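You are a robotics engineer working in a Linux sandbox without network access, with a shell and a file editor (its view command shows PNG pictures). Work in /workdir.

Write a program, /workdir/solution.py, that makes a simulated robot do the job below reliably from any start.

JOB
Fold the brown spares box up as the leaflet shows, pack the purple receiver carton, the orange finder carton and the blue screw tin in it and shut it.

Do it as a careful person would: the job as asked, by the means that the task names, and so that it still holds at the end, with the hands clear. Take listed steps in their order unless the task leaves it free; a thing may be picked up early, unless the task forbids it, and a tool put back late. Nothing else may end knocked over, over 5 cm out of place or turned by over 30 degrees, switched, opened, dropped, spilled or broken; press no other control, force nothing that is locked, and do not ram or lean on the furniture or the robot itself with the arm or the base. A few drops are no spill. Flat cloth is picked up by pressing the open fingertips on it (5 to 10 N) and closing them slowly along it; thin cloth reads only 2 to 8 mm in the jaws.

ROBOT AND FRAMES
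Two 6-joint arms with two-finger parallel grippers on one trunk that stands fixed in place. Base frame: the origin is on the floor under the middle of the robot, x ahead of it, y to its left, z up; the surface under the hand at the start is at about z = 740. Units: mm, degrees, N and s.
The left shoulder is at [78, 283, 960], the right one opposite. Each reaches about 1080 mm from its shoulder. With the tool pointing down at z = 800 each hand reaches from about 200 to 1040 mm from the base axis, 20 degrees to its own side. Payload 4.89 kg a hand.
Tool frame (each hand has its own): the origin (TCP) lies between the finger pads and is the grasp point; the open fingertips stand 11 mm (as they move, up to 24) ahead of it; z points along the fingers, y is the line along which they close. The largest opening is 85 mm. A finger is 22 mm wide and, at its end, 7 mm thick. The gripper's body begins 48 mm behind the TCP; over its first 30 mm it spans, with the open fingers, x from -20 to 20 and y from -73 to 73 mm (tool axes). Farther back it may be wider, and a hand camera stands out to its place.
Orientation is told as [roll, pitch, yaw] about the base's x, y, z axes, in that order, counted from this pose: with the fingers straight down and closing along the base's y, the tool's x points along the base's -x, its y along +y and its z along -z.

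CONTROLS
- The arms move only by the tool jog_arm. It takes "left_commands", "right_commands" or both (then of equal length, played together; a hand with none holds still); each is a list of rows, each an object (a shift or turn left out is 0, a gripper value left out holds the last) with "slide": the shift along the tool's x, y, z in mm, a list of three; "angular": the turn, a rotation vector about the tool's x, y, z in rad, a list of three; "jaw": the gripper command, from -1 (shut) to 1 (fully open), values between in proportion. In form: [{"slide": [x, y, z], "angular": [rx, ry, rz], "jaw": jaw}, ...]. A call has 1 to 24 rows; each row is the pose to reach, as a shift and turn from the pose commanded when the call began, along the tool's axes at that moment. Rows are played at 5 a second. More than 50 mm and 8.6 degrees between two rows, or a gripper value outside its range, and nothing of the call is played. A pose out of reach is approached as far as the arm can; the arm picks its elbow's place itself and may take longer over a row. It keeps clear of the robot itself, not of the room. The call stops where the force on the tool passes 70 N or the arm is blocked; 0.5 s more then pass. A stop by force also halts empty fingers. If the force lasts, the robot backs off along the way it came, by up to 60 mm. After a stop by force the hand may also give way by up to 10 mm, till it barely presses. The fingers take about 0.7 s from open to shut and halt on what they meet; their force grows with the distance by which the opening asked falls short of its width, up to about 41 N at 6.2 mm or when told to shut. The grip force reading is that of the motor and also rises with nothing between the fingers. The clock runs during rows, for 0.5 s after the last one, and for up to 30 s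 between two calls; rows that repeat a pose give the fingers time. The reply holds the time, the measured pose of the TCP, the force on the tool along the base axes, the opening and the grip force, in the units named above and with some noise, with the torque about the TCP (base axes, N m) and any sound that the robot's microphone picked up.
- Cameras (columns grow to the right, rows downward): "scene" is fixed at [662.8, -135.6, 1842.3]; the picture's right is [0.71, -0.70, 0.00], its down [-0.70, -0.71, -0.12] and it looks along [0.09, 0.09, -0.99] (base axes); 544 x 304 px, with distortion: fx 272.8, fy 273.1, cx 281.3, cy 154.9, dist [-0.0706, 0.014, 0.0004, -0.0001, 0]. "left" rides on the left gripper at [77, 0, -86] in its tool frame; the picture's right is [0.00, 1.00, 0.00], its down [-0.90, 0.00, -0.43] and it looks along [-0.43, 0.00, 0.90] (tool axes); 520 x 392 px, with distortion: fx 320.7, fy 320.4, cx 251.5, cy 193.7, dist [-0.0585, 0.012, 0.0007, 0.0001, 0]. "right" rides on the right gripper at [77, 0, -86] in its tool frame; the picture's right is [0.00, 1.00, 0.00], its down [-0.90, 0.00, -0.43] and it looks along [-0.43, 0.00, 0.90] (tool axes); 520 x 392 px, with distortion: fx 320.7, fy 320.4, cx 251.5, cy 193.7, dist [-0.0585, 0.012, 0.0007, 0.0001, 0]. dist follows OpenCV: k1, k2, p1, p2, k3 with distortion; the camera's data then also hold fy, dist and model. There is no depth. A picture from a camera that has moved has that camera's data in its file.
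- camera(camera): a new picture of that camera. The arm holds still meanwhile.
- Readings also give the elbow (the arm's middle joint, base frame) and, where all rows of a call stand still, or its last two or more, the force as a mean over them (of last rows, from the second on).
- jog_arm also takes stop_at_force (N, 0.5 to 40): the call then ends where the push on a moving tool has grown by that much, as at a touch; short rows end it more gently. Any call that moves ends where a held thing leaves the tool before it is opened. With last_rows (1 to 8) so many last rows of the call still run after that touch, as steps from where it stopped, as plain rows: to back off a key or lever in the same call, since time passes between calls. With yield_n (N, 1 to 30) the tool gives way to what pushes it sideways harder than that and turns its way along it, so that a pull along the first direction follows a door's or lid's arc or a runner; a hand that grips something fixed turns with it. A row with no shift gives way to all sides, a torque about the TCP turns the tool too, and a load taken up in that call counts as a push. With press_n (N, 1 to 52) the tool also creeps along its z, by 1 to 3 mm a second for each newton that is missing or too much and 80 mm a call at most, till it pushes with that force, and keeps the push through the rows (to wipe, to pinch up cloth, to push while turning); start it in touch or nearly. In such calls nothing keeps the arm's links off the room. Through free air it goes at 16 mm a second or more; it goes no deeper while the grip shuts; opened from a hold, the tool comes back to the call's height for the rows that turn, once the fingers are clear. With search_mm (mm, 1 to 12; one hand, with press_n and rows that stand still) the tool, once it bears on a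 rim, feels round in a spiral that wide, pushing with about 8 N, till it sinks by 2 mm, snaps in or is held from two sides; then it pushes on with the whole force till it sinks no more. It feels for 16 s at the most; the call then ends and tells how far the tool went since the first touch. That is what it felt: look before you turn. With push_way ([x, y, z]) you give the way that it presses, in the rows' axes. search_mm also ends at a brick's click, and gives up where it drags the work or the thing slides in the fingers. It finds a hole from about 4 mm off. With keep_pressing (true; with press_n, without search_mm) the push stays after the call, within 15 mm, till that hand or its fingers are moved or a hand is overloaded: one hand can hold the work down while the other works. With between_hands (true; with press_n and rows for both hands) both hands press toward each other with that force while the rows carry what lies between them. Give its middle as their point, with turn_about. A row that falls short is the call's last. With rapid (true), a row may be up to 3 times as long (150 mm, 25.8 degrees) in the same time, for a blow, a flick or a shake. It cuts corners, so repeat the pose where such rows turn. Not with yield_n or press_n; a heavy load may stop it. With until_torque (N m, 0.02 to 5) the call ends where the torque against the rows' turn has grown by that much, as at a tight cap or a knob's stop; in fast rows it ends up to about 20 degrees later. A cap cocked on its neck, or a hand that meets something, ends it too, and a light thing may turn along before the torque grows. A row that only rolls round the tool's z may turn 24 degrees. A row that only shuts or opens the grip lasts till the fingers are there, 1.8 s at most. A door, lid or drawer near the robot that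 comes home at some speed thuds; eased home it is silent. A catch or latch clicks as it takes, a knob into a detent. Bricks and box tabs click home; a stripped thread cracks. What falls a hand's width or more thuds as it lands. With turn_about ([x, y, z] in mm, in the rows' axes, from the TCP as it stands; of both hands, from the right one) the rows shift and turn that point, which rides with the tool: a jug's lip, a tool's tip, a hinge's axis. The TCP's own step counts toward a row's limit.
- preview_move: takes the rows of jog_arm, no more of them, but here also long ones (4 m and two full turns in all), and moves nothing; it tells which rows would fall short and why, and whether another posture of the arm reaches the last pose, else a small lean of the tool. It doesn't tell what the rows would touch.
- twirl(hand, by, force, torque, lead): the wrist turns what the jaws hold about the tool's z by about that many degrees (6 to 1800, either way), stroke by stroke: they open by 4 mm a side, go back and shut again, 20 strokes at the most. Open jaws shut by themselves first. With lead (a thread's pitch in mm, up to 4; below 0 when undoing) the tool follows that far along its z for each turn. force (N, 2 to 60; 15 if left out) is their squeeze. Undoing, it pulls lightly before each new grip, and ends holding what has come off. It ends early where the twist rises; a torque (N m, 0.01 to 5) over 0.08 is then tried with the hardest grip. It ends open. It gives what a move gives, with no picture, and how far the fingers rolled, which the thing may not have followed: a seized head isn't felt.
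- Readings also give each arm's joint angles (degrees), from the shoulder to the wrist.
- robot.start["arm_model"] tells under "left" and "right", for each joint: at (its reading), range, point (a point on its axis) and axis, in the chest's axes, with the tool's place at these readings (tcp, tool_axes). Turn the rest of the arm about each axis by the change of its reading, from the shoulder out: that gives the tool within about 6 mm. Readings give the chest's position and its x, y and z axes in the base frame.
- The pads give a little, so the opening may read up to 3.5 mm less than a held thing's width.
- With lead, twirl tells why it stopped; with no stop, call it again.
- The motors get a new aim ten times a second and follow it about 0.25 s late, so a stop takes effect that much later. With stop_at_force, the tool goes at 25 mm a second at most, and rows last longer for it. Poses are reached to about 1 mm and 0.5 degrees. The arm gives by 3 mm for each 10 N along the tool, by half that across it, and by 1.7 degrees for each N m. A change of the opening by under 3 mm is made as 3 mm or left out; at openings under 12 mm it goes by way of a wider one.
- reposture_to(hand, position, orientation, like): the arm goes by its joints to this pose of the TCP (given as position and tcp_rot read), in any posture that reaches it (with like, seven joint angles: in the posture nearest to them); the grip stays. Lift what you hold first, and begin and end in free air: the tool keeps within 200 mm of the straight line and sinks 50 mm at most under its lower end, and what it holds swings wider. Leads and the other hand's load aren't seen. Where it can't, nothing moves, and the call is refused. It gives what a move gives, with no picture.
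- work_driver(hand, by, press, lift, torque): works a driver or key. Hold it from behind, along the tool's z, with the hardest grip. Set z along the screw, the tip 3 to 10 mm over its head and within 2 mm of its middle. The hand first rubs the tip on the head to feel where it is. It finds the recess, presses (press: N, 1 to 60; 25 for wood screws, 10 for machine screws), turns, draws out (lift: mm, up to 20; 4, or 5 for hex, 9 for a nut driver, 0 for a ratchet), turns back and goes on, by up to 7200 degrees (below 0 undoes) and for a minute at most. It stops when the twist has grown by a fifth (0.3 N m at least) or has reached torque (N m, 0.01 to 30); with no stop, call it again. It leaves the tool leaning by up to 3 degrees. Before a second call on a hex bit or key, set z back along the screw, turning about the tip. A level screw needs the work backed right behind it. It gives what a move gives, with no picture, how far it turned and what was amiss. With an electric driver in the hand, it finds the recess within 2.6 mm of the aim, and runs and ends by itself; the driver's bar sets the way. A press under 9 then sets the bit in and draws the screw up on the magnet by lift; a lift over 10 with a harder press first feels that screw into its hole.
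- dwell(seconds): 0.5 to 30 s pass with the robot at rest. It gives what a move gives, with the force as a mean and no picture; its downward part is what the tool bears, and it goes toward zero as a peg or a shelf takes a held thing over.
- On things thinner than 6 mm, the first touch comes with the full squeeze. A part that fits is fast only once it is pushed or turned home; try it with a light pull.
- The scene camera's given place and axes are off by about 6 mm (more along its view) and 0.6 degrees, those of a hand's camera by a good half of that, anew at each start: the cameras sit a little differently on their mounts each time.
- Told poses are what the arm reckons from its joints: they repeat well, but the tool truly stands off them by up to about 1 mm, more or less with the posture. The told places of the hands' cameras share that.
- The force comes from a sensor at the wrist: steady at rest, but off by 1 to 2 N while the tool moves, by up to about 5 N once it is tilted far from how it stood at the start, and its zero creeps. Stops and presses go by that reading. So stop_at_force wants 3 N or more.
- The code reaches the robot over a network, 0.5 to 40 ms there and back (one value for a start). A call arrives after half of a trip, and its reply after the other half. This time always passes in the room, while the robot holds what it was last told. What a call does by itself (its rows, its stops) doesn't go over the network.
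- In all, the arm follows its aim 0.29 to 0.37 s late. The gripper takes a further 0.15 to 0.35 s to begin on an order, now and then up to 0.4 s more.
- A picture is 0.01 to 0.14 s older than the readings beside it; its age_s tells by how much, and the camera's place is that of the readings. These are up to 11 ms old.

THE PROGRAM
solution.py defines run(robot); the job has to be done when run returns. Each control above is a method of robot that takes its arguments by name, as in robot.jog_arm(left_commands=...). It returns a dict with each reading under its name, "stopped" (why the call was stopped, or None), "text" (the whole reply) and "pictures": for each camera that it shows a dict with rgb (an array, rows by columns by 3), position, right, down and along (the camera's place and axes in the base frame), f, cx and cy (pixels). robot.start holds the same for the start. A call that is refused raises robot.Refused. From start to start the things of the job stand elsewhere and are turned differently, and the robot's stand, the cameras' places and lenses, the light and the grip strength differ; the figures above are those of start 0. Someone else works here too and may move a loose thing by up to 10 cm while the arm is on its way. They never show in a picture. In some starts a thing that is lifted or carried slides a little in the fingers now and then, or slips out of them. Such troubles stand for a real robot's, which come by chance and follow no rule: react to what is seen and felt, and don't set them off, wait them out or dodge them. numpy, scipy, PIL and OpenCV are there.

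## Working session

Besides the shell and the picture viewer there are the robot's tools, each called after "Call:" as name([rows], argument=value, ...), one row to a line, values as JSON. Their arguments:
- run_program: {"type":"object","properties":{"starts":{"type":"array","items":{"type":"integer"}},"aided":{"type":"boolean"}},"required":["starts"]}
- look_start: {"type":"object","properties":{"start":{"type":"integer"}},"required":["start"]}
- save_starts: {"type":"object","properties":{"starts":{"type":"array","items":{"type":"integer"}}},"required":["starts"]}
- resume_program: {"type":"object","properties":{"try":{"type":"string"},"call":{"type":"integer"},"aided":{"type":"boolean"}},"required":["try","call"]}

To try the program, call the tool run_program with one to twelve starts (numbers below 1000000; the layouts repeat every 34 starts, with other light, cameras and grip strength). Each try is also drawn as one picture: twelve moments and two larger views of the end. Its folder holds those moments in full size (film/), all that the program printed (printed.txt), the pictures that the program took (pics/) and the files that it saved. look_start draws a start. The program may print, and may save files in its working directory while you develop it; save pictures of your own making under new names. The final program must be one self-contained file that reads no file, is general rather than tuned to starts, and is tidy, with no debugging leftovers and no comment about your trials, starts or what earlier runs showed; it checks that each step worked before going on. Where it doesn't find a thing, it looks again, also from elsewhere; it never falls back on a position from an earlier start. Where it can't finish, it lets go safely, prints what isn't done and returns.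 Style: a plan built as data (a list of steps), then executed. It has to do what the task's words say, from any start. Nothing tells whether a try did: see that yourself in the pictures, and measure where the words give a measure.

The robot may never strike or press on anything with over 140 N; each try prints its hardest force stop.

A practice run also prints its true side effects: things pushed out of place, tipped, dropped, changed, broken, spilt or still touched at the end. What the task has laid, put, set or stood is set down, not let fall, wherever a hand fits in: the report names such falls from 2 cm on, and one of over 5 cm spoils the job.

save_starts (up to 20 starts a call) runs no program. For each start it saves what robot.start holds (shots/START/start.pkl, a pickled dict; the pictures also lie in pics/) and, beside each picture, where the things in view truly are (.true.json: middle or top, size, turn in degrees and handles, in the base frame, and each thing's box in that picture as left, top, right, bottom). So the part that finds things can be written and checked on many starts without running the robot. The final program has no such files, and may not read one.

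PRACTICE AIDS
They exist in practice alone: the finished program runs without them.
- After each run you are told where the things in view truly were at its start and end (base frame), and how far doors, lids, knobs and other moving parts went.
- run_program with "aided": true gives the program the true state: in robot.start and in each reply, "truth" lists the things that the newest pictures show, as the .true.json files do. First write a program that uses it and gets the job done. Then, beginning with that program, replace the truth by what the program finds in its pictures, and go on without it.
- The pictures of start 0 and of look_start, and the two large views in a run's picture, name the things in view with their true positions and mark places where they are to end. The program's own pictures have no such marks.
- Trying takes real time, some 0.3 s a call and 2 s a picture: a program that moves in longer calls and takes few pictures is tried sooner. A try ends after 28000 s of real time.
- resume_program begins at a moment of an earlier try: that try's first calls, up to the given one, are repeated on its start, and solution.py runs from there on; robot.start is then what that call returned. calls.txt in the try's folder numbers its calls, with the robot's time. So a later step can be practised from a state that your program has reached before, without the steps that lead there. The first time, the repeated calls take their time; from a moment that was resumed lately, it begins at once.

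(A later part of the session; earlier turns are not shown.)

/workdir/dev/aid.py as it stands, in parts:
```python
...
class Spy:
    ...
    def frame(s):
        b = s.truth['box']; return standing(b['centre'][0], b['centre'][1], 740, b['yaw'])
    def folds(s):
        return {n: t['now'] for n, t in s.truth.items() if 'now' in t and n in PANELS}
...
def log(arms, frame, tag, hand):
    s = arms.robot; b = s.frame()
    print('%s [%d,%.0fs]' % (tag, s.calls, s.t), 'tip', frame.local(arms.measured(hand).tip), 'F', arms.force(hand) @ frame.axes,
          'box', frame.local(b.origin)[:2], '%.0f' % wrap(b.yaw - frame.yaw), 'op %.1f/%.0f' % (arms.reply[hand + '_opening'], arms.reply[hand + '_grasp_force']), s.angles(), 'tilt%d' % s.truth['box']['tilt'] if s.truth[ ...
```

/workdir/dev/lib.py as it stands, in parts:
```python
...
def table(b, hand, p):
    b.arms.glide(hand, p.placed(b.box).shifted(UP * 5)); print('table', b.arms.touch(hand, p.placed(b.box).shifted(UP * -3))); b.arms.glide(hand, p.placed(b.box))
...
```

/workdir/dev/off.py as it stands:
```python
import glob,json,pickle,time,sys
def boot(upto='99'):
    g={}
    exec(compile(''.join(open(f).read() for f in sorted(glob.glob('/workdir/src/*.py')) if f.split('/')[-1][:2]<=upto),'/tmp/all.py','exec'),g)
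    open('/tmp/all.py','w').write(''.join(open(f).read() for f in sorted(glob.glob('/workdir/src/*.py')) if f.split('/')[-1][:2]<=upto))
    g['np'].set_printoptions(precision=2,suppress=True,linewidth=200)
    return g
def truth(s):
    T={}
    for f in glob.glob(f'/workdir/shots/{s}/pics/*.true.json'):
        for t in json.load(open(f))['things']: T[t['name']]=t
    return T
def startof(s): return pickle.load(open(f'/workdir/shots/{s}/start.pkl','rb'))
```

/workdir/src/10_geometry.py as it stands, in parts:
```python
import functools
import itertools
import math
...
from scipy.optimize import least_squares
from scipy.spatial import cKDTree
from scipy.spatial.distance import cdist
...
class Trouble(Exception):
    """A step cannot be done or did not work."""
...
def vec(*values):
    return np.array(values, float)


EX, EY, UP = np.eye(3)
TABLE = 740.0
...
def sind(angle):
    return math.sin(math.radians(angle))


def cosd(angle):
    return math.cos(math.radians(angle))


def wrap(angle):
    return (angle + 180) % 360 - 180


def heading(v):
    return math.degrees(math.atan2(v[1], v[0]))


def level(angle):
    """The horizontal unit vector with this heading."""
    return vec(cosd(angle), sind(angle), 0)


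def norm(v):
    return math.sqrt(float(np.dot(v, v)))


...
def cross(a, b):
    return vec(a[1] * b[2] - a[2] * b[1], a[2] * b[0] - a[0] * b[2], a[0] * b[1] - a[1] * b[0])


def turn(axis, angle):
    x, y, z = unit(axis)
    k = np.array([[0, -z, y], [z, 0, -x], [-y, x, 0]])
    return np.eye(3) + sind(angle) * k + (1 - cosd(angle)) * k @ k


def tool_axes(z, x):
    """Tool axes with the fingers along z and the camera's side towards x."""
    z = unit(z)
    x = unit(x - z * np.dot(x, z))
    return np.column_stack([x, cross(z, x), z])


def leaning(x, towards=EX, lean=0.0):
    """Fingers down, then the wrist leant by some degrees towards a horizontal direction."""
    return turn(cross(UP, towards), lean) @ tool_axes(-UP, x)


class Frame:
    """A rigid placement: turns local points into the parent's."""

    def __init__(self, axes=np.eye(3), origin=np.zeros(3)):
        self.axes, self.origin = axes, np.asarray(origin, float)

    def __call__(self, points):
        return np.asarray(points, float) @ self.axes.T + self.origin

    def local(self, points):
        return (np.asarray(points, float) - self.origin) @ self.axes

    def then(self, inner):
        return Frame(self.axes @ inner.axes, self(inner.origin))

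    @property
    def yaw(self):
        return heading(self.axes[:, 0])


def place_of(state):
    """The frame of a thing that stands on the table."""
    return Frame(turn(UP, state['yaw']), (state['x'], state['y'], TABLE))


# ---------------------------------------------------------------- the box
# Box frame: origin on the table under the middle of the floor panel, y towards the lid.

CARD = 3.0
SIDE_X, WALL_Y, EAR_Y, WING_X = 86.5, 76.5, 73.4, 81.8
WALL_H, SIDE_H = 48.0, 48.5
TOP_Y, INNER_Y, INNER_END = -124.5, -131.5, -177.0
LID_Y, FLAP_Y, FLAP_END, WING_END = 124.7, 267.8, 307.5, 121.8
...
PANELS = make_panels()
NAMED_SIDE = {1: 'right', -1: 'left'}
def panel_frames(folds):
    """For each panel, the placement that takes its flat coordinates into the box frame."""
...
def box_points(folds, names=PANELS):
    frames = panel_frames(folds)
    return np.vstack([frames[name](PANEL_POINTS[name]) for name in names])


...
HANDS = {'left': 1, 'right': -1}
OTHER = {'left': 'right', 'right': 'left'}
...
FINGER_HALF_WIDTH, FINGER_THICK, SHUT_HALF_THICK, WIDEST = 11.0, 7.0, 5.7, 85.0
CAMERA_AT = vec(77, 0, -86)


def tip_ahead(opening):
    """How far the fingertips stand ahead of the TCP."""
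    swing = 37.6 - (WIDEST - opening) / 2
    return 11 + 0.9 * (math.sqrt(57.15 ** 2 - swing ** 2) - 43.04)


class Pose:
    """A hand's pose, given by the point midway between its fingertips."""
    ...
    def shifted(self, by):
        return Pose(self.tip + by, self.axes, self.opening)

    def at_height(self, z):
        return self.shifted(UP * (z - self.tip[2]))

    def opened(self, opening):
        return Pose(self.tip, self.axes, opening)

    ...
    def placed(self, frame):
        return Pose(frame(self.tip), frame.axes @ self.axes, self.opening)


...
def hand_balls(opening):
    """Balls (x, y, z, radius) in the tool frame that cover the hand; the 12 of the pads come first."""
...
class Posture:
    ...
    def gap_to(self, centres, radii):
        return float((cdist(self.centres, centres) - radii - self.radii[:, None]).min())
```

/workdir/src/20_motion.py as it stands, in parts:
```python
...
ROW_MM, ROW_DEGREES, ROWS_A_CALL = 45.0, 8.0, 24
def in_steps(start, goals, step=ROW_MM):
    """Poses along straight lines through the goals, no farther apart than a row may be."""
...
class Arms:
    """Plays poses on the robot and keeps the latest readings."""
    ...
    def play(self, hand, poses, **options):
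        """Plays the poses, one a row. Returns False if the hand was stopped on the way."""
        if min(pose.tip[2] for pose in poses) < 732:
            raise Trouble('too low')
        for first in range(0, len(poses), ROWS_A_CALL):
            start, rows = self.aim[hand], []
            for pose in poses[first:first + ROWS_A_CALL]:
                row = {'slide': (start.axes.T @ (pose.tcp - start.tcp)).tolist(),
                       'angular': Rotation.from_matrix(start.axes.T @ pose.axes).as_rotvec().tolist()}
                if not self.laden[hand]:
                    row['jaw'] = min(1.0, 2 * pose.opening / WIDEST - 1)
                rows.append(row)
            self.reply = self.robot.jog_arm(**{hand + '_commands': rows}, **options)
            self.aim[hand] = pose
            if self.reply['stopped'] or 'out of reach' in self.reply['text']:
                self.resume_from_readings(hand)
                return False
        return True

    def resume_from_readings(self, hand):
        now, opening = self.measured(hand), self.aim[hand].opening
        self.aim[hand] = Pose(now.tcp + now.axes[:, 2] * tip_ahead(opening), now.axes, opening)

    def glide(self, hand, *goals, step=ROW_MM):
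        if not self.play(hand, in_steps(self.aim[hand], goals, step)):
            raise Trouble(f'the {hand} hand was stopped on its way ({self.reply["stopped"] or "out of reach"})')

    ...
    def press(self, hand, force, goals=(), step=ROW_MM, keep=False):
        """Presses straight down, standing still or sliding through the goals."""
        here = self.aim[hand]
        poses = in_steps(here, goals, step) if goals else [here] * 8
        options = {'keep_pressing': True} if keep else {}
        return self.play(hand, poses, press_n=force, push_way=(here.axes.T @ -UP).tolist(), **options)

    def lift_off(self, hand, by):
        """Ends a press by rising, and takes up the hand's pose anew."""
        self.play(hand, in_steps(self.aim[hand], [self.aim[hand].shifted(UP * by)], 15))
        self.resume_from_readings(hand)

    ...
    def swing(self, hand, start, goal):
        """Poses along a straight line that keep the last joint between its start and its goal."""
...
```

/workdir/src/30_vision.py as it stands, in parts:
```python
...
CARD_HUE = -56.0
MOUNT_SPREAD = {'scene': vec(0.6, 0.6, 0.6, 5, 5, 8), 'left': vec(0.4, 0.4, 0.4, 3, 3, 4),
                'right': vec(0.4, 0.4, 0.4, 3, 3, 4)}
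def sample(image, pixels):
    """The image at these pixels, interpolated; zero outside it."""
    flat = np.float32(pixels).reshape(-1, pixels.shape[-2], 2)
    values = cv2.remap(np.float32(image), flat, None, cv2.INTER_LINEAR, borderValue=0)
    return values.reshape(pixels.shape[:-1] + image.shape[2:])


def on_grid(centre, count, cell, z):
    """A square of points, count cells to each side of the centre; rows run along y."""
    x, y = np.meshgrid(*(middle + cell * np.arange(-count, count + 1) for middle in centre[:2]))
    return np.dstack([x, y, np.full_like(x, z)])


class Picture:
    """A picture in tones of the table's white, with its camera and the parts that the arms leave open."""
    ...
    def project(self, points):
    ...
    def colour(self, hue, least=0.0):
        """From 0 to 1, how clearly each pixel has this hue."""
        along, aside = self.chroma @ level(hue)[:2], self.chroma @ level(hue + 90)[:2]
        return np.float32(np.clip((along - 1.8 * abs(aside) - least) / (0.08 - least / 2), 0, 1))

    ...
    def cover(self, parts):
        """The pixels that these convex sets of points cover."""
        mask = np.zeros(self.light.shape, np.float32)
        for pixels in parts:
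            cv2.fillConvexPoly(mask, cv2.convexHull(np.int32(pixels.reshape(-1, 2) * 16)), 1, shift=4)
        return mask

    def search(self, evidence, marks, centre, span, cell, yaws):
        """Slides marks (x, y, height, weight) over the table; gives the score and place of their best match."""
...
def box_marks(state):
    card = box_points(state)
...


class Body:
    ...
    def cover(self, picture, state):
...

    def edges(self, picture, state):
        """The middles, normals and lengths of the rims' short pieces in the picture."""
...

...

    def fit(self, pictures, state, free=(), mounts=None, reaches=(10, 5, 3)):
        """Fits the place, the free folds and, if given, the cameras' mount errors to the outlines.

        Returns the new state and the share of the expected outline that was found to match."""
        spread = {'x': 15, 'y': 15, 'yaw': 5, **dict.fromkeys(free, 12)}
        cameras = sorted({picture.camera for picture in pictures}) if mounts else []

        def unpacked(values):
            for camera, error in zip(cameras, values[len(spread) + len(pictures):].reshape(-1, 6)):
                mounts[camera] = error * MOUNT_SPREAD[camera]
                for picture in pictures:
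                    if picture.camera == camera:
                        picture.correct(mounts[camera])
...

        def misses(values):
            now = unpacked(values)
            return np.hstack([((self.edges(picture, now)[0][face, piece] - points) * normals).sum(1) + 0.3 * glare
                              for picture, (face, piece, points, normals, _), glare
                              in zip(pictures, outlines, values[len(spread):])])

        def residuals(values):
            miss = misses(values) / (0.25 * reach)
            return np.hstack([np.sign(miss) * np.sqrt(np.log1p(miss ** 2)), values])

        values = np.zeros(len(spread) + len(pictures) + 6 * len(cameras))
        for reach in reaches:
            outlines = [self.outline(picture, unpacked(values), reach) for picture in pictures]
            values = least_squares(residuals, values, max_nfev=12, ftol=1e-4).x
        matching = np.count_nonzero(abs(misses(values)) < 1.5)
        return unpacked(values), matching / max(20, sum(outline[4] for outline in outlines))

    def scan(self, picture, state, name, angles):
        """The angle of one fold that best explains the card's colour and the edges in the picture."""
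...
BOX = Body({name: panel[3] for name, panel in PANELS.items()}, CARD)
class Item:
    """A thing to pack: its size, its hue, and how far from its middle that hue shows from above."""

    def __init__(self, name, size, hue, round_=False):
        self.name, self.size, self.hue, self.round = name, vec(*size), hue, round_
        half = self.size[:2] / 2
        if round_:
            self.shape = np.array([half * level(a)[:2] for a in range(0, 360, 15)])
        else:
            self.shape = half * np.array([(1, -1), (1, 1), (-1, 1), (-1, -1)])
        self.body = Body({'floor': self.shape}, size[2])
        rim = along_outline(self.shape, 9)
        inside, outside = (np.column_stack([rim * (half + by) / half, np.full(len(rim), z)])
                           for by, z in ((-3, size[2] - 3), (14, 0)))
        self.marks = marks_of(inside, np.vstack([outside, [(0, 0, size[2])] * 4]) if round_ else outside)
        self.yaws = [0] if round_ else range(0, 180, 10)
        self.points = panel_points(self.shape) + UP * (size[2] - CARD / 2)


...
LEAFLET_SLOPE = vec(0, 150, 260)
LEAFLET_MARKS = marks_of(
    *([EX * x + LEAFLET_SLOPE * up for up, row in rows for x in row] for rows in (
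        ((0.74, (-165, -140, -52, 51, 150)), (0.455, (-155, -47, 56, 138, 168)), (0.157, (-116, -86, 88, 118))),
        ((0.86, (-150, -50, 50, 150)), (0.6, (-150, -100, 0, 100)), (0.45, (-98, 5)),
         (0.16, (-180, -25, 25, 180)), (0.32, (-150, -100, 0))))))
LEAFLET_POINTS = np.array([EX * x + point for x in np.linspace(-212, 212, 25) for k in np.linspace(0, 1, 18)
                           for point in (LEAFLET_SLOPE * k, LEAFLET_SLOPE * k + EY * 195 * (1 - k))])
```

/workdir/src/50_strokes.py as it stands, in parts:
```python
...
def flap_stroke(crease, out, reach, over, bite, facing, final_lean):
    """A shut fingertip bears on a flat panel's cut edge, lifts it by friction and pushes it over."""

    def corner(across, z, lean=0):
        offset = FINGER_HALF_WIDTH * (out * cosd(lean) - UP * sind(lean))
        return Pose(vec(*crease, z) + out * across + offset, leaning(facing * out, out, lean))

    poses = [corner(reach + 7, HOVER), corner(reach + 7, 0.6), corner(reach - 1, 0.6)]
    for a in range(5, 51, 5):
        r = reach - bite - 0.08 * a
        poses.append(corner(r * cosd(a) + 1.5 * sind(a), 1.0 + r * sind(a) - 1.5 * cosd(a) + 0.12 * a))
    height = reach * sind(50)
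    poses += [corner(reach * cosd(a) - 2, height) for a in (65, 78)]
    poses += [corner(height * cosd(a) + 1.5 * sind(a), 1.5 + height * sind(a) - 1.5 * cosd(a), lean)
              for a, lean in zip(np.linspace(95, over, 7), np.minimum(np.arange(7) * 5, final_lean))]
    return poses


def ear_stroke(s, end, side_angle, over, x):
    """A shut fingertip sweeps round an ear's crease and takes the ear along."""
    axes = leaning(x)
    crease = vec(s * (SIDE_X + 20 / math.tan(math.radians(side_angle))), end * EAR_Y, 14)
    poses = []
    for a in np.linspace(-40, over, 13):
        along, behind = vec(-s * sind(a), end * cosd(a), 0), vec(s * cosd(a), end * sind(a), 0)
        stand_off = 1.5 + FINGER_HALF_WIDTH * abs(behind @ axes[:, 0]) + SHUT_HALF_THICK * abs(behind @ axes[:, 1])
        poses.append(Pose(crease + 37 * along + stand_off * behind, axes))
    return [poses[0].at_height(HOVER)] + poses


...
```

```bash
cd /workdir; for r in 024 028 029; do echo "== $r"; awk '/^def run/{f=1} f' runs/${r}_start19/solution.py | cut -c1-260; grep -v '^   !' runs/${r}_start19/printed.txt | cut -c1-170 | head -24; done; grep -n "click" runs/02[89]_start19/printed.txt | head
```

```text
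== 024
def run(robot):
    robot, b, a = start(robot)
    ways = [front_stroke(3.0, f) for f in (1, -1)]
    hand, k = b.begin(ways, [(0, 45), (0, 30)]); see(b)
    w = ways[k]; table(b, hand, w[1])
    do(b, hand, w[2:3], 'bite', step=5); do(b, hand, w[3:33], 'lift'); do(b, hand, w[33:], 'bend', every=2)
    a.wait(10); log(b.arms, b.box, 'wait', hand)
    do(b, hand, [w[-1].shifted(vec(0, 0, 25)), w[-1].shifted(vec(0, -10, 55)), w[-1].shifted(vec(0, -10, 100))], 'back', step=10); see(b)
    ways = [rolling_stroke(b.folds['front'], f) for f in (1, -1)]
    hand, k = b.begin(ways, [(0, 45), (0, 30)]); see(b)
    w = ways[k]
    do(b, hand, w[1:8], 'up'); robot.camera(camera=hand)
    for j in range(8, len(w), 3):
        do(b, hand, w[j:j + 3], 'roll')
    robot.camera(camera=hand); robot.camera(camera=OTHER[hand])
    e = Pose(vec(0, -73, 18), leaning(w[-1].axes[:, 0]), 0)
    do(b, hand, [e] * 5, 'pinch'); print(a.reply[hand + '_opening'], a.reply[hand + '_grasp_force'])
    do(b, hand, [e.opened(30)] * 5, 'open')
    do(b, hand, [e.opened(30).at_height(140)], 'off')
    robot.camera(camera=hand)
    b.let_go(); log(a, b.box, 'end', hand)
bite [8,197s] tip [  -0.1 -188.6    0.5] F [  1.5 -11.    3.3] box [-1.  0.] 0 lbe=85 lfe=79 ls=85 rbe=85 rfe=83 rs=85 
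lift [10,204s] tip [  0.2 -88.7  88.8] F [-0.4 -2.3  0.9] box [-1.  0.] 0 front=84 inner=6 lbe=85 lfe=89 ls=84 rbe=85 rfe=89 rs=84 top=8 
bend [11,205s] tip [  0.2 -70.5  85.9] F [ 0.8 -5.2 -0.1] box [-2.   0.1] 0 front=91 inner=12 lbe=85 lfe=94 ls=83 rbe=85 rfe=95 rs=84 top=14 
bend [12,206s] tip [  0.2 -56.2  76.1] F [ 0.1 -3.   3.1] box [-2.   0.1] 0 front=91 inner=13 lbe=85 lfe=101 ls=83 rbe=85 rfe=103 rs=84 top=35 
bend [13,207s] tip [  0.3 -36.   64.2] F [ 0.5 -5.5  5.3] box [-2.   0.1] 0 front=92 inner=13 lbe=85 lfe=101 ls=84 rbe=85 rfe=104 rs=84 top=62 
bend [14,208s] tip [ -0.8 -26.5  55.1] F [ 0.5 -4.7 12. ] box [-2.   0.1] 0 front=91 inner=43 lbe=85 lfe=101 ls=84 rbe=85 rfe=104 rs=84 top=53 
bend [15,209s] tip [  0.1 -28.1  38.7] F [-0.1 -0.5  4. ] box [-2.   0.1] 0 front=90 inner=62 lbe=85 lfe=94 ls=86 rbe=85 rfe=94 rs=86 top=60 
bend [16,210s] tip [  0.3 -30.2  35.3] F [-1.   0.5  3.5] box [-2.   0.1] 0 front=90 inner=65 lbe=85 lfe=93 ls=86 rbe=85 rfe=93 rs=86 top=64 
wait [17,221s] tip [  0.6 -30.4  34.9] F [-0.4 -0.1  3.1] box [-2.   0.1] 0 front=89 inner=65 lbe=85 lfe=92 ls=86 rbe=85 rfe=92 rs=86 top=64 
back [18,224s] tip [  0.2 -41.1 133.5] F [-0.3 -0.1 -0.6] box [-2.   0.1] 0 front=50 inner=36 lbe=85 lfe=84 ls=86 rbe=85 rfe=84 rs=86 top=36 
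up [20,229s] tip [  0.2 -53.   65.4] F [-0.7 -3.6  1. ] box [0. 0.] 0 front=89 inner=36 lbe=85 lfe=90 ls=86 rbe=85 rfe=90 rs=86 top=36 
roll [22,230s] tip [  0.4 -57.5  61.2] F [ 0.5 -2.3  1.5] box [0. 0.] 0 front=90 inner=36 lbe=85 lfe=91 ls=86 rbe=85 rfe=91 rs=86 top=36 
roll [23,231s] tip [  0.4 -57.7  40.6] F [-0.7 -2.9  3.9] box [0. 0.] 0 front=90 inner=40 lbe=85 lfe=91 ls=86 rbe=85 rfe=91 rs=86 top=42 
roll [24,233s] tip [  0.5 -58.5  29. ] F [-1.4 -1.8  1.7] box [-1.  0.] 0 front=91 inner=55 lbe=85 lfe=93 ls=87 rbe=85 rfe=93 rs=86 top=58 
roll [25,234s] tip [  0.8 -63.4  22.7] F [ 0.3 -4.7  0.9] box [-1.  0.] 0 front=91 inner=73 lbe=85 lfe=93 ls=88 rbe=85 rfe=93 rs=88 top=70 
roll [26,235s] tip [  0.4 -70.2  19.3] F [ 0.3 -2.9  2. ] box [-1.  0.] 0 front=89 inner=91 lbe=85 lfe=90 ls=88 rbe=85 rfe=90 rs=88 top=78 
pinch [29,237s] tip [  0.3 -73.2  19.5] F [ 0.6 -1.4  5.1] box [-1.  0.] 0 front=90 inner=110 lbe=85 lfe=90 ls=88 rbe=85 rfe=90 rs=88 top=70 
9.1 13.9
open [30,240s] tip [  0.8 -71.7  17.8] F [-1.2  1.5  1.2] box [-1.  0.] 0 front=88 inner=97 lbe=85 lfe=89 ls=88 rbe=85 rfe=89 rs=88 top=62 
off [31,241s] tip [  0.3 -72.7 139.3] F [ 0.1 -0.6 -0.5] box [-1.  0.] 0 front=51 inner=59 lbe=85 lfe=86 ls=88 rbe=85 rfe=86 rs=88 top=41 
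end [34,243s] tip [ -0.8 -72.6 138.1] F [-0.1 -0.3  0.2] box [2.  0.9] 0 front=51 inner=59 lbe=84 lfe=86 ls=88 rbe=85 rfe=86 rs=88 top=41 
== 028
def run(robot):
    robot, b, a = start(robot); hand = 'left'; robot.only = ('front', 'top', 'inner')
    b.box = standing(727, 38, 740, -178); log(a, b.box, 'start', hand)
    x = a.aim[hand].axes[:, 0] @ b.box.axes; x = EX * np.sign(x[0])
    def P(w, z, lean=0): return Pose(vec(0, -77.5, z) + vec(0, cosd(lean), sind(lean)) * w / 2, leaning(x, -EY, lean), w)
    for p in (P(30, 15, 8), P(29, 11, 4), P(28, 7), P(24, 7), P(20, 8), P(16, 9), P(12, 10), P(8, 10)):
        do(b, hand, [p] * 3, 'roll')
    e = P(10, 10)
    do(b, hand, [e.opened(0)] * 5, 'pinch')
    do(b, hand, [e.opened(30)] * 5, 'open')
    do(b, hand, [e.opened(30).at_height(140)], 'off')
    robot.camera(camera=hand)
    a.lift_off('right', 30)
start [0,234s] tip [  0.8 -63.   23.5] F [ 0.6 -3.8  2.6] box [0. 0.] 0 op 30.4/4 front=90 inner=40 lfe=91 rfe=92 top=97 
roll [1,236s] tip [ -0.3 -62.8  18.4] F [ 1.5 -4.7  7.8] box [0. 0.] 0 op 30.8/4 front=90 inner=45 lfe=90 rfe=91 top=98 
roll [2,237s] tip [ -0.9 -63.   13.5] F [ 0.6 -3.1  6.9] box [0. 0.] 0 op 30.0/3 front=90 inner=50 lfe=90 rfe=90 top=98 
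roll [3,238s] tip [ -0.6 -63.6   8.5] F [ 0.6 -5.1  6.7] box [0. 0.] 0 op 29.3/5 front=90 inner=56 lfe=90 rfe=90 top=98 
roll [4,240s] tip [ -0.5 -65.3   7.9] F [-1.4 -3.6  4.6] box [0. 0.] 0 op 26.0/7 front=90 inner=61 lfe=90 rfe=90 top=97 
roll [5,242s] tip [ -0.7 -66.7   8. ] F [-2.  -0.2  3.1] box [0. 0.] 0 op 23.6/11 front=89 inner=71 lfe=90 rfe=90 top=91 
roll [6,244s] tip [ -0.7 -68.9   8.3] F [0.  0.7 0.8] box [0. 0.] 0 op 19.6/11 front=89 inner=86 lfe=90 rfe=90 top=81 
roll [7,245s] tip [ -0.7 -71.5   8.5] F [ 0.3 -0.6 -0.4] box [-1.  0.] 0 op 14.4/9 front=89 inner=102 lfe=90 rfe=90 top=72 
roll [8,247s] tip [ -0.8 -73.6   9. ] F [-1.3 -2.  -0.2] box [-1.  0.] 0 op 9.1/17 front=90 inner=110 lfe=90 rfe=90 top=71 
pinch [9,249s] tip [ -0.8 -73.6   9. ] F [-0.9 -4.2 -0.1] box [-1.  0.] 0 op 9.1/17 front=90 inner=110 lfe=90 rfe=90 top=71 
open [10,251s] tip [  0.1 -72.2   9.7] F [ 0.2 -0.6 -0.1] box [-1.  0.] 0 op 30.4/0 front=90 inner=102 lfe=90 rfe=90 top=76 
off [11,252s] tip [  0.7 -71.8 138.9] F [-0.2 -0.2 -0.5] box [-1.  0.] 0 op 30.4/0 front=90 inner=102 lfe=90 rfe=90 top=77 
== 029
def run(robot):
    robot, b, a = start(robot); hand = 'left'; robot.only = ('front', 'top', 'inner', 'wing', 'flap', 'lid')
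    a.aim['right'] = a.aim['right'].opened(0); a.glide('right', a.aim['right'].at_height(840)); b.park('right'); robot.camera(camera='scene'); see(b)
    p = Pose(vec(0, -70, 60), leaning(EX)).placed(b.box)
    if not a.posture(hand, p).possible: p = p.flipped()
    b.travel(hand, p.shifted(UP * 20)); a.glide(hand, p); a.touch(hand, p.shifted(UP * -15)); log(a, b.box, 'touch', hand)
    for f in (8, 16, 25, 35):
        a.press(hand, f); log(a, b.box, 'press', hand)
    print(a.reply['text'][-300:])
    a.lift_off(hand, 40); log(a, b.box, 'off', hand)
    robot.only = ('wing', 'flap', 'lid', 'top')
    wing(b, 'right wing', 165, 8); wing(b, 'left wing', 172, 8); wing(b, 'flap', 175, 12)
    b.let_go()
touch [6,262s] tip [  0.9 -69.5  52.5] F [0.1 0.4 0.2] box [0. 0.] 0 op 0.0/19 front=90 inner=98 rfe=90 top=81 
press [7,265s] tip [  0.9 -69.3  52.1] F [ 2.1 -0.6  7.3] box [0. 0.] 0 op 0.0/19 front=90 inner=98 rfe=90 top=81 
press [8,267s] tip [  0.9 -68.6  51.4] F [ 4.1 -0.2 15.1] box [0. 0.] 0 op 0.0/20 front=90 inner=92 rfe=90 top=87 
press [9,269s] tip [  0.6 -68.3  50.4] F [ 5.6 -0.3 23.7] box [0. 0.] 0 op 0.0/19 front=90 inner=85 rfe=90 top=94 
press [10,271s] tip [  0.6 -68.3  50.3] F [ 8.3 -1.7 33.9] box [0. 0.] 0 op 0.0/19 front=90 inner=85 rfe=90 top=94 

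right_grasp_force: 17.8
right_joint angles: [-1.7, 1.2, 0.0, 115.6, 116.5, 90.1, -31.7]
right_elbow: [69.0, -413.1, 1385.0]
left joints allow a turn about the tool's z of: [190.0, -150.0]
chest position: [-1.1, -0.0, 960.0]
chest axes: [[1.0, 0.0, 0.001], [0.0, 1.0, 0.0001], [-0.001, -0.0001, 1.0]]
off [11,273s] tip [  0.7 -69.9  73. ] F [ 0.2 -0.3 -0.8] box [0. 0.] 0 op 0.0/19 front=89 inner=85 rfe=90 top=94 
bite [19,288s] tip [136.8 204.7  -2.3] F [33.  -4.2  2.6] box [0. 0.] 0 op 0.0/20 top=94 
lift [20,293s] tip [ 66.6 205.2  16.6] F [-0.7 -0.6  0.9] box [-3.  -0.8] -1 op 0.0/20 rw=1 top=94 
push [21,294s] tip [ 63.6 205.2  11.3] F [ 0.6 -0.6 -0.5] box [-3.  -0.8] -1 op 0.0/20 rw=1 top=94 
wait [22,303s] tip [ 63.5 205.   11. ] F [ 0.4 -0.8 -0.4] box [-3.  -0.8] -1 op 0.0/20 rw=1 top=94 
back [23,304s] tip [101.9 205.3  79.9] F [ 0.8 -0.6 -0.6] box [-3.  -0.8] -1 op 0.0/19 rw=1 top=94 
bite [33,324s] tip [-132.6  207.4    2.8] F [-25.5   3.1   0.2] box [-1.  0.] 0 op 0.0/14 lw=4 rw=1 top=94 
lift [34,328s] tip [-64.8 204.8  13.9] F [-1.8 -0.3  2.5] box [-1.  0.] 0 op 0.0/14 lw=156 rw=1 top=94 
push [35,329s] tip [-62.5 204.6   7.5] F [-2.1 -0.1  2.9] box [-1.  0.] 0 op 0.0/14 lw=168 rw=1 top=94 
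wait [36,338s] tip [-62.2 204.8   6.4] F [-1.9 -0.1  2.7] box [-1.  0.] 0 op 0.0/14 lw=170 rw=1 top=94 
back [37,339s] tip [-101.2  204.3   80. ] F [ 0.1  0.3 -0.1] box [-1.  0.] 0 op 0.0/17 lw=101 rw=1 top=94 
bite [47,357s] tip [ -0.2 317.9   0.2] F [ 2.  18.6  1.8] box [0. 0.] 0 op 0.0/14 lw=101 rw=1 top=94 
runs/029_start19/printed.txt:1:   ! ['heard: click, click']
```

```bash
cd /workdir; head -3 runs/028_start19/calls.txt | cut -c1-200; for r in 025 026 027; do echo "== $r"; awk '/^def run/{f=1} f' runs/${r}_start19/solution.py | cut -c1-200 | tail -12; grep -v '^   !' runs/${r}_start19/printed.txt | cut -c1-170 | sed 's/lbe=[0-9]* //; s/rbe=[0-9]* //' | head -16; done; diff <(awk '/^def front_stroke/,/^LID_REACH/' runs/027_start19/solution.py) <(awk '/^def front_stroke/,/^LID_REACH/' src/50_strokes.py)
```

```text
1 2.0 s jog_arm
2 2.1 s camera
3 5.5 s jog_arm
== 025
def run(robot):
    robot, b, a = start(robot); hand = 'left'
    a.aim[hand] = Pose(b.box(vec(0, -73, 18)), a.aim[hand].axes, 0)
    a.resume_from_readings(hand)
    e = a.aim[hand]
    for k in range(0, 5):
        a.play(hand, [e.shifted(UP * -2.5 * k)] * 3); log(a, b.box, 'down', hand); print(a.reply[hand + '_opening'], a.reply[hand + '_grasp_force'])
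    a.play(hand, [e.opened(30)] * 5); log(a, b.box, 'open', hand)
    a.glide(hand, e.opened(30).at_height(880)); log(a, b.box, 'off', hand)
    robot.camera(camera=hand)
    a.lift_off('right', 30); a.glide('right', a.aim['right'].at_height(820)); log(a, b.box, 'end', hand)
down [1,239s] tip [  1.4 -72.9  19.6] F [ 0.8 -2.7  5.5] box [0. 0.] 0 front=90 inner=110 lfe=90 ls=88 rfe=90 rs=88 top=70 
9.1 13.9
down [2,240s] tip [  1.4 -72.9  19.6] F [ 3.5 -4.4 10.1] box [0. 0.] 0 front=90 inner=110 lfe=90 ls=88 rfe=90 rs=88 top=70 
9.1 14.1
down [3,241s] tip [  1.3 -72.8  19.5] F [ 5.2 -5.1 15.9] box [0. 0.] 0 front=90 inner=110 lfe=90 ls=88 rfe=90 rs=88 top=70 
9.1 14.4
down [4,243s] tip [  0.9 -72.7  17.4] F [ 2.6 -5.2 17.1] box [0. 0.] 0 front=90 inner=110 lfe=90 ls=88 rfe=90 rs=88 top=70 
9.7 23.6
down [5,244s] tip [  0.9 -72.8  17.3] F [ 3.5 -3.4 21.4] box [0. 0.] 0 front=90 inner=110 lfe=90 ls=88 rfe=90 rs=88 top=70 
9.7 23.8
open [6,246s] tip [  1.9 -72.3  17.3] F [-0.2  0.9  1.4] box [0. 0.] 0 front=88 inner=96 lfe=89 ls=88 rfe=89 rs=88 top=64 
off [7,247s] tip [  1.3 -72.6 137.7] F [ 0.5 -0.  -0.5] box [0. 0.] 0 front=52 inner=64 lfe=86 ls=88 rfe=86 rs=88 top=41 
end [10,249s] tip [  0.5 -72.  136.3] F [ 0.5 -0.3 -0.7] box [2.  0.9] 0 front=51 inner=64 lfe=86 ls=88 rfe=86 rs=88 top=41 
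== 026
                        g = q.gap_to(me.centres, me.radii) - lean * 0.3
                        if not best or g > best[0]: best = g, p, x, d, lean, f
    print(best[0], best[2:]); p = best[1]
    a.glide('right', *b.route('right', p.shifted(UP * 12)))
    a.touch('right', p.shifted(UP * -8)); log(a, b.box, 'touch', 'right')
    for k in range(1, 6):
        a.glide('right', *[a.aim['right'].shifted(UP * -2)] * 2); log(a, b.box, 'down', 'right')
    a.lift_off('right', 30)
    e = a.aim[hand]
    a.play(hand, [e.opened(30)] * 5); log(a, b.box, 'open', hand)
    a.glide(hand, e.opened(30).at_height(880)); log(a, b.box, 'off', hand)
    robot.camera(camera=hand)
7.876916485811009 (-60, 120, 50, 1)
Traceback (most recent call last):
  File "solution.py", line 692, in run
    a.glide('right', *b.route('right', p.shifted(UP * 12)))
    ~~~~~~~^^^^^^^^^^^^^^^^^^^^^^^^^^^^^^^^^^^^^^^^^^^^^^^^
TypeError: Value after * must be an iterable, not NoneType
== 027
    ways = [rolling_stroke(b.folds['front'], f) for f in (1, -1)]
    hand, k = b.begin(ways, [(0, 45), (0, 30)]); see(b)
    w = ways[k]
    do(b, hand, w[1:8], 'up')
    for j in range(8, len(w), 3):
        do(b, hand, w[j:j + 3], 'roll')
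    e = Pose(vec(0, -73, 18), leaning(w[-1].axes[:, 0]), 0)
    do(b, hand, [e] * 5, 'pinch'); print(a.reply[hand + '_opening'], a.reply[hand + '_grasp_force'])
    do(b, hand, [e.opened(30)] * 5, 'open')
    do(b, hand, [e.opened(30).at_height(140)], 'off')
    robot.camera(camera=hand)
    b.let_go(); log(a, b.box, 'end', hand)
bite [8,198s] tip [   0.2 -188.5    0.3] F [ 1.5 -9.4  3.2] box [-1.  0.] 0 lfe=79 ls=85 rfe=83 rs=85 
lift [10,205s] tip [  0.9 -88.9  74.7] F [-1.1 -2.8  1.8] box [-1.  0.] 0 front=79 inner=6 lfe=88 ls=83 rfe=88 rs=84 top=27 
bend [11,206s] tip [  0.4 -76.5  71. ] F [-0.1 -3.1  2.3] box [-1.  0.] 0 front=91 inner=6 lfe=92 ls=83 rfe=92 rs=84 top=26 
bend [12,207s] tip [  0.5 -67.4  63.1] F [ 0.1 -4.4  4.5] box [-1.  0.] 0 front=91 inner=10 lfe=99 ls=83 rfe=101 rs=84 top=50 
bend [13,208s] tip [  0.5 -64.   54.7] F [ 1.  -3.8 11.2] box [-1.  0.] 0 front=91 inner=27 lfe=99 ls=84 rfe=101 rs=84 top=60 
bend [14,209s] tip [  0.4 -64.   54.3] F [ 4.2 -5.3 15.3] box [-1.  0.] 0 front=91 inner=27 lfe=99 ls=84 rfe=100 rs=84 top=61 
wait [15,219s] tip [  0.1 -63.5  53.3] F [ 3.2 -4.3 13.8] box [-2.   0.1] 0 front=91 inner=19 lfe=100 ls=86 rfe=101 rs=86 top=70 
back [16,222s] tip [  -0.  -123.4  117.9] F [-0.5 -0.1 -0.2] box [-2.   0.1] 0 front=52 inner=11 lfe=84 ls=86 rfe=84 rs=86 top=40 
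up [18,229s] tip [  0.5 -52.9  68. ] F [-0.7 -3.9  0. ] box [0. 0.] 0 front=90 inner=11 lfe=91 ls=86 rfe=92 rs=85 top=39 
roll [19,230s] tip [  0.5 -59.3  64.3] F [-0.9 -1.9  1.3] box [0. 0.] 0 front=90 inner=11 lfe=91 ls=86 rfe=91 rs=85 top=39 
roll [20,231s] tip [  0.3 -59.7  40. ] F [-0.7 -5.5  4.9] box [0. 0.] 0 front=91 inner=17 lfe=94 ls=86 rfe=94 rs=86 top=60 
roll [21,232s] tip [  0.7 -58.8  29.1] F [ 0.6 -3.9  4.6] box [0. 0.] 0 front=91 inner=24 lfe=94 ls=88 rfe=94 rs=89 top=84 
roll [22,234s] tip [  0.9 -63.2  23.4] F [ 0.6 -3.8  2.6] box [0. 0.] 0 front=90 inner=40 lfe=91 ls=90 rfe=92 rs=90 top=97 
roll [23,236s] tip [  0.8 -68.1  20.7] F [-0.9  1.5  5.3] box [0. 0.] 0 front=90 inner=60 lfe=90 ls=90 rfe=90 rs=90 top=97 
pinch [24,238s] tip [  0.7 -68.8  20.8] F [1.3 6.4 6.4] box [0. 0.] 0 front=89 inner=62 lfe=90 ls=90 rfe=90 rs=90 top=97 
19.9 18.1
37,114c37
< # ---- development only
< np.set_printoptions(precision=1, suppress=True, linewidth=200)
< SHORT = {'front wall': 'front', 'wall top': 'top', 'inner wall': 'inner', 'back wall': 'back', 'lid flap': 'flap',
<          'right lid wing': 'right wing', 'left lid wing': 'left wing', '': 'box'}
< class Spy:
<     def __init__(s, robot):
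<         s._r = robot; s.truth = {}; s.t = 0; s.start = robot.start; s.note(robot.start); s.calls = 0
<     def note(s, r):
<         s.t = r.get('time', s.t)
<         for t in r.get('truth', []):
<             n = t['name'].replace('brown spares box', '').strip()
<             s.truth[SHORT.get(n, n)] = dict(t, time=s.t)
<         odd = [l for l in r.get('text', '').split('\n') if l and not l.startswith(('time', 'left_', 'right_', 'chest', 'left joints', 'right joints'))]
<         if [l for l in odd if 'as much as was asked' not in l] and 'time' in r and r is not s.start: print('   !', [l[:130] for l in odd if 'pics/' not in l and 'as much as was asked' not in l][:3])
<     def __getattr__(s, name):
<         f = getattr(s._r, name)
<         if not callable(f) or isinstance(f, type): return f
<         def call(**kw):
<             r = f(**kw); s.calls += 1; s.note(r); return r
<         return call
<     def frame(s):
<         b = s.truth['box']; return standing(b['centre'][0], b['centre'][1], 740, b['yaw'])
<     def folds(s):
<         return {n: t['now'] for n, t in s.truth.items() if 'now' in t and n in PANELS}
<     def angles(s):
<         return ' '.join((''.join(w[0] for w in n.split()) if ' ' in n else n) + '=%.0f' % a for n, a in sorted(s.folds().items()) if abs(a) > 0.6)
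< def log(arms, frame, tag, hand):
<     s = arms.robot; b = s.frame()
<     print('%s [%d,%.0fs]' % (tag, s.calls, s.t), 'tip', frame.local(arms.measured(hand).tip), 'F', arms.force(hand) @ frame.axes,
<           'box', frame.local(b.origin)[:2], '%.0f' % wrap(b.yaw - frame.yaw), s.angles(), 'tilt%d' % s.truth['box']['tilt'] if s.truth['box']['tilt'] else '')
< def see(b):
<     b.box = b.robot.frame(); b.folds = b.robot.folds()
< def do(b, hand, poses, tag, every=0, step=ROW_MM):
<     P = [p.placed(b.box) for p in poses]
<     for k in range(0, len(P), every or len(P)):
<         b.arms.glide(hand, *P[k:k + (every or len(P))], step=step); log(b.arms, b.box, tag, hand)
< def start(robot):
<     robot = Spy(robot); b = Bench(robot); see(b)
<     for h in HANDS:
<         if b.arms.aim[h].opening < 3: b.arms.aim[h] = b.arms.aim[h].opened(0)
<     return robot, b, b.arms
< def table(b, hand, p):
<     b.arms.glide(hand, p.placed(b.box).shifted(UP * 5)); b.arms.touch(hand, p.placed(b.box).shifted(UP * -3))
< def side(b, s, over, wait):
<     name = NAMED_SIDE[s] + ' side'
<     ways = [flap_stroke((s * SIDE_X, 0), s * EX, SIDE_H, over, 9, f, l) for l in (0, 12) for f in (1, -1)]
<     hand, k = b.begin(ways, [(-s * x, y) for x in (25, 50) for y in (0, -40, 40)], [{name: 90}, {name: 140}]); see(b)
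<     w = ways[k]; table(b, hand, w[1])
<     do(b, hand, w[2:3], 'bite', step=5); do(b, hand, w[3:-2], 'lift'); do(b, hand, w[-2:], 'push', every=1)
<     b.arms.wait(wait); log(b.arms, b.box, 'wait', hand)
<     do(b, hand, w[-2:14:-2] + [w[15].shifted(s * EX * 20), w[15].shifted(s * EX * 20).at_height(HOVER)], 'back'); see(b)
< def ear(b, s, e, over):
<     name = NAMED_SIDE[s] + (' front ear' if e < 0 else ' back ear')
<     ways = [ear_stroke(s, e, b.folds[NAMED_SIDE[s] + ' side'], over, x) for x in (EX, -EX, EY, -EY)]
<     hand, k = b.begin(ways, [(-s * x, y) for x in (25, 50) for y in (0, -40, 40)], [{name: 90}, {name: 160}]); see(b)
<     w = ways[k]
<     do(b, hand, w[1:], name)
<     do(b, hand, w[-2:6:-1] + [w[7].at_height(HOVER)], 'back'); see(b)
< def run(robot):
<     robot, b, a = start(robot)
<     ways = [front_stroke(3.0, f) for f in (1, -1)]
<     hand, k = b.begin(ways, [(0, 45), (0, 30)]); see(b)
<     w = ways[k]; table(b, hand, w[1])
<     do(b, hand, w[2:3], 'bite', step=5); do(b, hand, w[3:33], 'lift'); do(b, hand, w[33:], 'bend', every=2)
<     a.wait(10); log(b.arms, b.box, 'wait', hand)
<     do(b, hand, [w[-1].shifted(vec(0, -5, 20)), w[-1].shifted(vec(0, -35, 50)), w[-1].shifted(vec(0, -60, 70))], 'back', step=10); see(b)
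<     ways = [rolling_stroke(b.folds['front'], f) for f in (1, -1)]
<     hand, k = b.begin(ways, [(0, 45), (0, 30)]); see(b)
<     w = ways[k]
<     do(b, hand, w[1:8], 'up')
<     for j in range(8, len(w), 3):
<         do(b, hand, w[j:j + 3], 'roll')
<     e = Pose(vec(0, -73, 18), leaning(w[-1].axes[:, 0]), 0)
<     do(b, hand, [e] * 5, 'pinch'); print(a.reply[hand + '_opening'], a.reply[hand + '_grasp_force'])
<     do(b, hand, [e.opened(30)] * 5, 'open')
<     do(b, hand, [e.opened(30).at_height(140)], 'off')
<     robot.camera(camera=hand)
<     b.let_go(); log(a, b.box, 'end', hand)
---
> LID_REACH = FLAP_Y + CARD / 2 - WALL_Y
```

```bash
cd /workdir; mkdir -p old; cp src/40_bench.py src/50_strokes.py old/; rm src/50_strokes.py
cat > src/40_bench.py <<'E'


# ---------------------------------------------------------------- sharing the bench between two arms

ARM_GAP, THING_GAP, CARD_GAP, HOVER = 25.0, 8.0, 5.0, 80.0
STIFFNESS = 2.5


def thinned(poses, count=7):
    return [poses[k] for k in sorted({round(k) for k in np.linspace(0, len(poses) - 1, count)})]


def gap_between(centres, radii, tree):
    """The gap between a set of balls and a set of points."""
    return float((tree.query(centres)[0] - radii).min())


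def hand_gap(pose, tree):
    """The gap between a hand, its pads left out, and a set of points."""
    balls = hand_balls(round(pose.opening))[12:]
    return gap_between(balls[:, :3] @ pose.axes.T + pose.tcp, balls[:, 3], tree)


def holds_on(spots, *states):
    """The poses, in the box frame, in which a shut hand presses on one of the spots and clears the card."""
    card, holds = cKDTree(np.vstack([box_points(state) for state in states])), {}
    for key in itertools.product(spots, (15, 30, 42), range(0, 360, 30), (-1, 1)):
        spot, lean, direction, facing = key
        towards = level(direction)
        pose = Pose(spot + FINGER_HALF_WIDTH * (UP * sind(lean) - towards * cosd(lean)),
                    leaning(facing * towards, towards, lean))
        on_wall = spot[2] > CARD
        if (not on_wall or (lean > 15 and direction == 270)) and hand_gap(pose, card) > CARD_GAP:
            holds[key] = pose
    return holds


class Demand:
    """What a step asks of the arms, in the box frame.

    ways: the working hand's poses, for each hand and variant; holds: where the other hand may press meanwhile;
    duet: pairs of poses that the working hand and the other one take at the same time later on."""

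    def __init__(self, ways, holds=None, duet=()):
        self.ways, self.holds, self.duet = {key: thinned(way) for key, way in ways.items()}, holds, duet


def for_both(ways):
    return {(hand, variant): way for hand in HANDS for variant, way in ways.items()}


class Bench:
    """What is known of the table, and the ways of the arms over it."""

    def __init__(self, robot):
        self.arms = Arms(robot)
        self.state = dict.fromkeys([*PANELS, 'x', 'y', 'yaw'], 0.0)
        self.items, self.fixtures, self.table = {}, {}, None
        self.holder, self.hold_key = None, None

    @property
    def box(self):
        return place_of(self.state)

    def things(self, but=None):
        """Points on everything that stands on the table apart from the box."""
        loose = [place_of(state)(item.points) for item, state in self.items.items() if item is not but]
        return cKDTree(np.vstack([*self.fixtures.values(), *loose]))

    def card(self):
        return cKDTree(self.box(box_points(self.state)))

    def inside_table(self, points):
        """How far these points lie within the table's edge."""
        return -(points[..., :2] @ self.table[:, :2].T + self.table[:, 2]).max(-1)

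    # ways through free air

    def route(self, hand, goal):
        """A clear way from where the hand is to the goal, or None."""
        arms, start = self.arms, self.arms.aim[hand]
        other, things, card = arms.posture(OTHER[hand]), self.things(), self.card()

        def gaps(pose):
            posture = arms.posture(hand, pose)
            centres, radii = posture.centres, posture.radii
            if arms.laden[hand]:
                centres, radii = np.vstack([centres, LOAD_BALLS @ pose.axes.T + pose.tip]), np.r_[radii, [12] * 6]
            return vec(posture.reserve, posture.gap_to(other.centres, other.radii), gap_between(centres, radii, things),
                       gap_between(centres, radii, card), (centres[:, 2] - radii).min() - TABLE)

        wanted = np.minimum(vec(6, ARM_GAP, 15, 12, 12), np.minimum(gaps(start), gaps(goal)) - 3)
        ways = [[]]
        for height in TABLE + vec(0, 110, 170, 240, 320, 400):
            above = [pose.at_height(max(height, start.tip[2], goal.tip[2])) for pose in (start, goal)]
            back = [pose.shifted(-pose.axes[:, 2] * max(0, height - pose.tip[2])) for pose in (start, goal)]
            ways += [above[:1], above[1:], above, back, [above[0], back[1]], [back[0], above[1]]]
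            ways += [[ends[0], rest.at_height(above[0].tip[2]), ends[1]]
                     for rest in self.rests(hand)[:2] for ends in (above, back)]
        for way in ways:
            poses = [start]
            for pose in way + [goal]:
                leg = arms.swing(hand, poses[-1], pose)
                if any((gaps(step) < wanted).any() for step in leg):
                    break
                poses += leg
            else:
                return poses[1:]
        return None

    def rests(self, hand):
        s = HANDS[hand]
        return [Pose(vec(x, s * y, TABLE + z), leaning(level(180 - s * 30)), self.arms.aim[hand].opening)
                for x, y, z in ((520, 300, 200), (420, 200, 200), (450, 480, 200), (330, 330, 330), (450, 480, 380))]

    def park(self, hand, clear_of=(), away=0):
        """Takes a hand back to its own side, clear of the other arm's postures and some way from the box."""
        self.let_go(hand)
        things, card = self.things(), self.card()
        for rest in self.rests(hand):
            posture = self.arms.posture(hand, rest)
            if gap_between(posture.centres, posture.radii, things) > 30 and \
                    gap_between(posture.centres, posture.radii, card) > 30 and \
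                    norm((rest.tip - self.box.origin)[:2]) > away and \
                    all(posture.gap_to(other.centres, other.radii) > 3 * ARM_GAP for other in clear_of):
                way = self.route(hand, rest)
                if way:
                    return self.arms.glide(hand, *way)
        raise Trouble(f'the {hand} arm finds no place out of the way')

    def travel(self, hand, goal, then=()):
        """Brings a hand to the goal. An idle arm first makes room for that, and for the poses that follow."""
        other = OTHER[hand]
        postures = [self.arms.posture(hand, pose) for pose in (goal, *then)]
        idle, busy = self.arms.posture(other), self.holder == other
        crowded = not busy and min(p.gap_to(idle.centres, idle.radii) for p in postures) < ARM_GAP
        way = None if crowded else self.route(hand, goal)
        if not way and not busy:
            self.park(other, postures)
            way = self.route(hand, goal)
        if not way:
            raise Trouble(f'the {hand} hand finds no clear way')
        self.arms.glide(hand, *way)

    # which hand does what

    def room_for(self, hand, poses, things, margin=0):
        """The arm's postures along these poses, or None if one is out of reach or too near a thing."""
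        postures = []
        for pose in poses:
            posture = self.arms.posture(hand, pose)
            if not posture.possible(margin) or (postures and abs(posture.spin - postures[-1].spin) > 120) or \
                    gap_between(posture.centres, posture.radii, things) < THING_GAP + margin:
                return None
            postures.append(posture)
        return postures

    def options(self, demand, box, things, margin=0):
        """Yields (merit, hand, variant, hold) for each way to meet a demand with the box at this place."""

        @functools.lru_cache(maxsize=None)
        def holding(hand, key):
            poses = [demand.holds[key].placed(box)]
            found = self.inside_table(poses[0].tip) > 20 and self.room_for(hand, poses, things, margin)
            return found[0] if found else None

        def in_duet(hand, pair):
            both = [self.room_for(h, [pose.placed(box)], things, margin) for h, pose in zip((hand, OTHER[hand]), pair)]
            return all(both) and both[0][0].gap_to(both[1][0].centres, both[1][0].radii) > ARM_GAP / 2 + margin

        for rank, ((hand, variant), way) in enumerate(demand.ways.items()):
            postures = self.room_for(hand, [pose.placed(box) for pose in reversed(way)], things, margin)
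            if not postures or not all(in_duet(hand, pair) for pair in demand.duet):
                continue
            merit = min(60, *(p.reserve for p in postures)) / 3 - variant[0] \
                - abs(postures[-1].spin - self.arms.posture(hand).spin) / 30
            if demand.holds is None:
                yield merit, hand, variant, None
                continue
            centres, radii = np.vstack([p.centres for p in postures]), np.hstack([p.radii for p in postures])
            for key in demand.holds:
                posture = holding(OTHER[hand], key)
                gap = posture.gap_to(centres, radii) if posture else 0
                if gap > ARM_GAP + margin:
                    kept = 30 * ((self.holder, self.hold_key) == (OTHER[hand], key))
                    yield merit + min(gap, 70) / 2 + min(posture.reserve, 60) / 6 - key[1] / 5 + kept, hand, variant, key

    def cast(self, demand):
        """The best of the options where the box now stands, or None."""
        return max(self.options(demand, self.box, self.things()), key=lambda option: option[0], default=None)

    # holding the box down

    def hold(self, hand, key, pose):
        """Presses the box to the table and keeps it there."""
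        arms = self.arms
        self.let_go()
        self.travel(hand, pose.at_height(TABLE + HOVER + 10), [pose])
        arms.glide(hand, pose.shifted(UP * 6))
        if not arms.touch(hand, pose.shifted(UP * -6)):
            raise Trouble('the holding hand does not meet the box')
        self.holder, self.hold_key = hand, key
        force = 50 if key[0][2] <= CARD else 20
        arms.press(hand, force)
        sideways = np.clip(arms.force(hand) * (1, 1, 0) / 4, -4, 4)
        arms.press(hand, force, [arms.aim[hand].shifted(sideways)] * 3, keep=True)

    def let_go(self, hand=None):
        if self.holder and hand in (None, self.holder):
            hand, self.holder, self.hold_key = self.holder, None, None
            self.arms.lift_off(hand, 30)
            self.arms.glide(hand, self.arms.aim[hand].at_height(TABLE + HOVER + 10))

    def free_hands(self):
        """Sets down whatever is held, opens a little and lifts both hands off the work."""
        arms = self.arms
        for hand in sorted(HANDS, key=lambda hand: hand == self.holder):
            if hand == self.holder:
                self.let_go()
                continue
            arms.resume_from_readings(hand)
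            if arms.laden[hand]:
                arms.touch(hand, arms.aim[hand].at_height(TABLE + 2))
                arms.laden[hand] = False
            here = arms.measured(hand)
            if hand_gap(here, self.card()) < 40 or here.tip[2] < TABLE + HOVER:
                here = here.opened(min(WIDEST, here.opening + 14))
                arms.play(hand, in_steps(arms.aim[hand], [here] * 4))
                arms.play(hand, in_steps(arms.aim[hand], [here.shifted(-here.axes[:, 2] * 70)], 15))

    # where the box should stand

    def footprint_gap(self, places, things):
        """For each place (x, y, yaw): how far the box keeps from other things, and its tray from the table's edge."""
        card, tray = box_points(self.state)[::12], box_points({}, ['floor'])[::20]
        gaps = []
        for x, y, yaw in places:
            box = place_of({'x': x, 'y': y, 'yaw': yaw})
            inside = min(self.inside_table(box(tray)).min(), self.inside_table(box(card)).min() + 40)
            gaps.append(inside if inside < 0 else min(inside, things.query(box(card), distance_upper_bound=60)[0].min()))
        return np.array(gaps)

    def better_place(self, demands, grips, most_turn):
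        """The place at which the longest run of these demands can be met, and a grip that takes the box there."""
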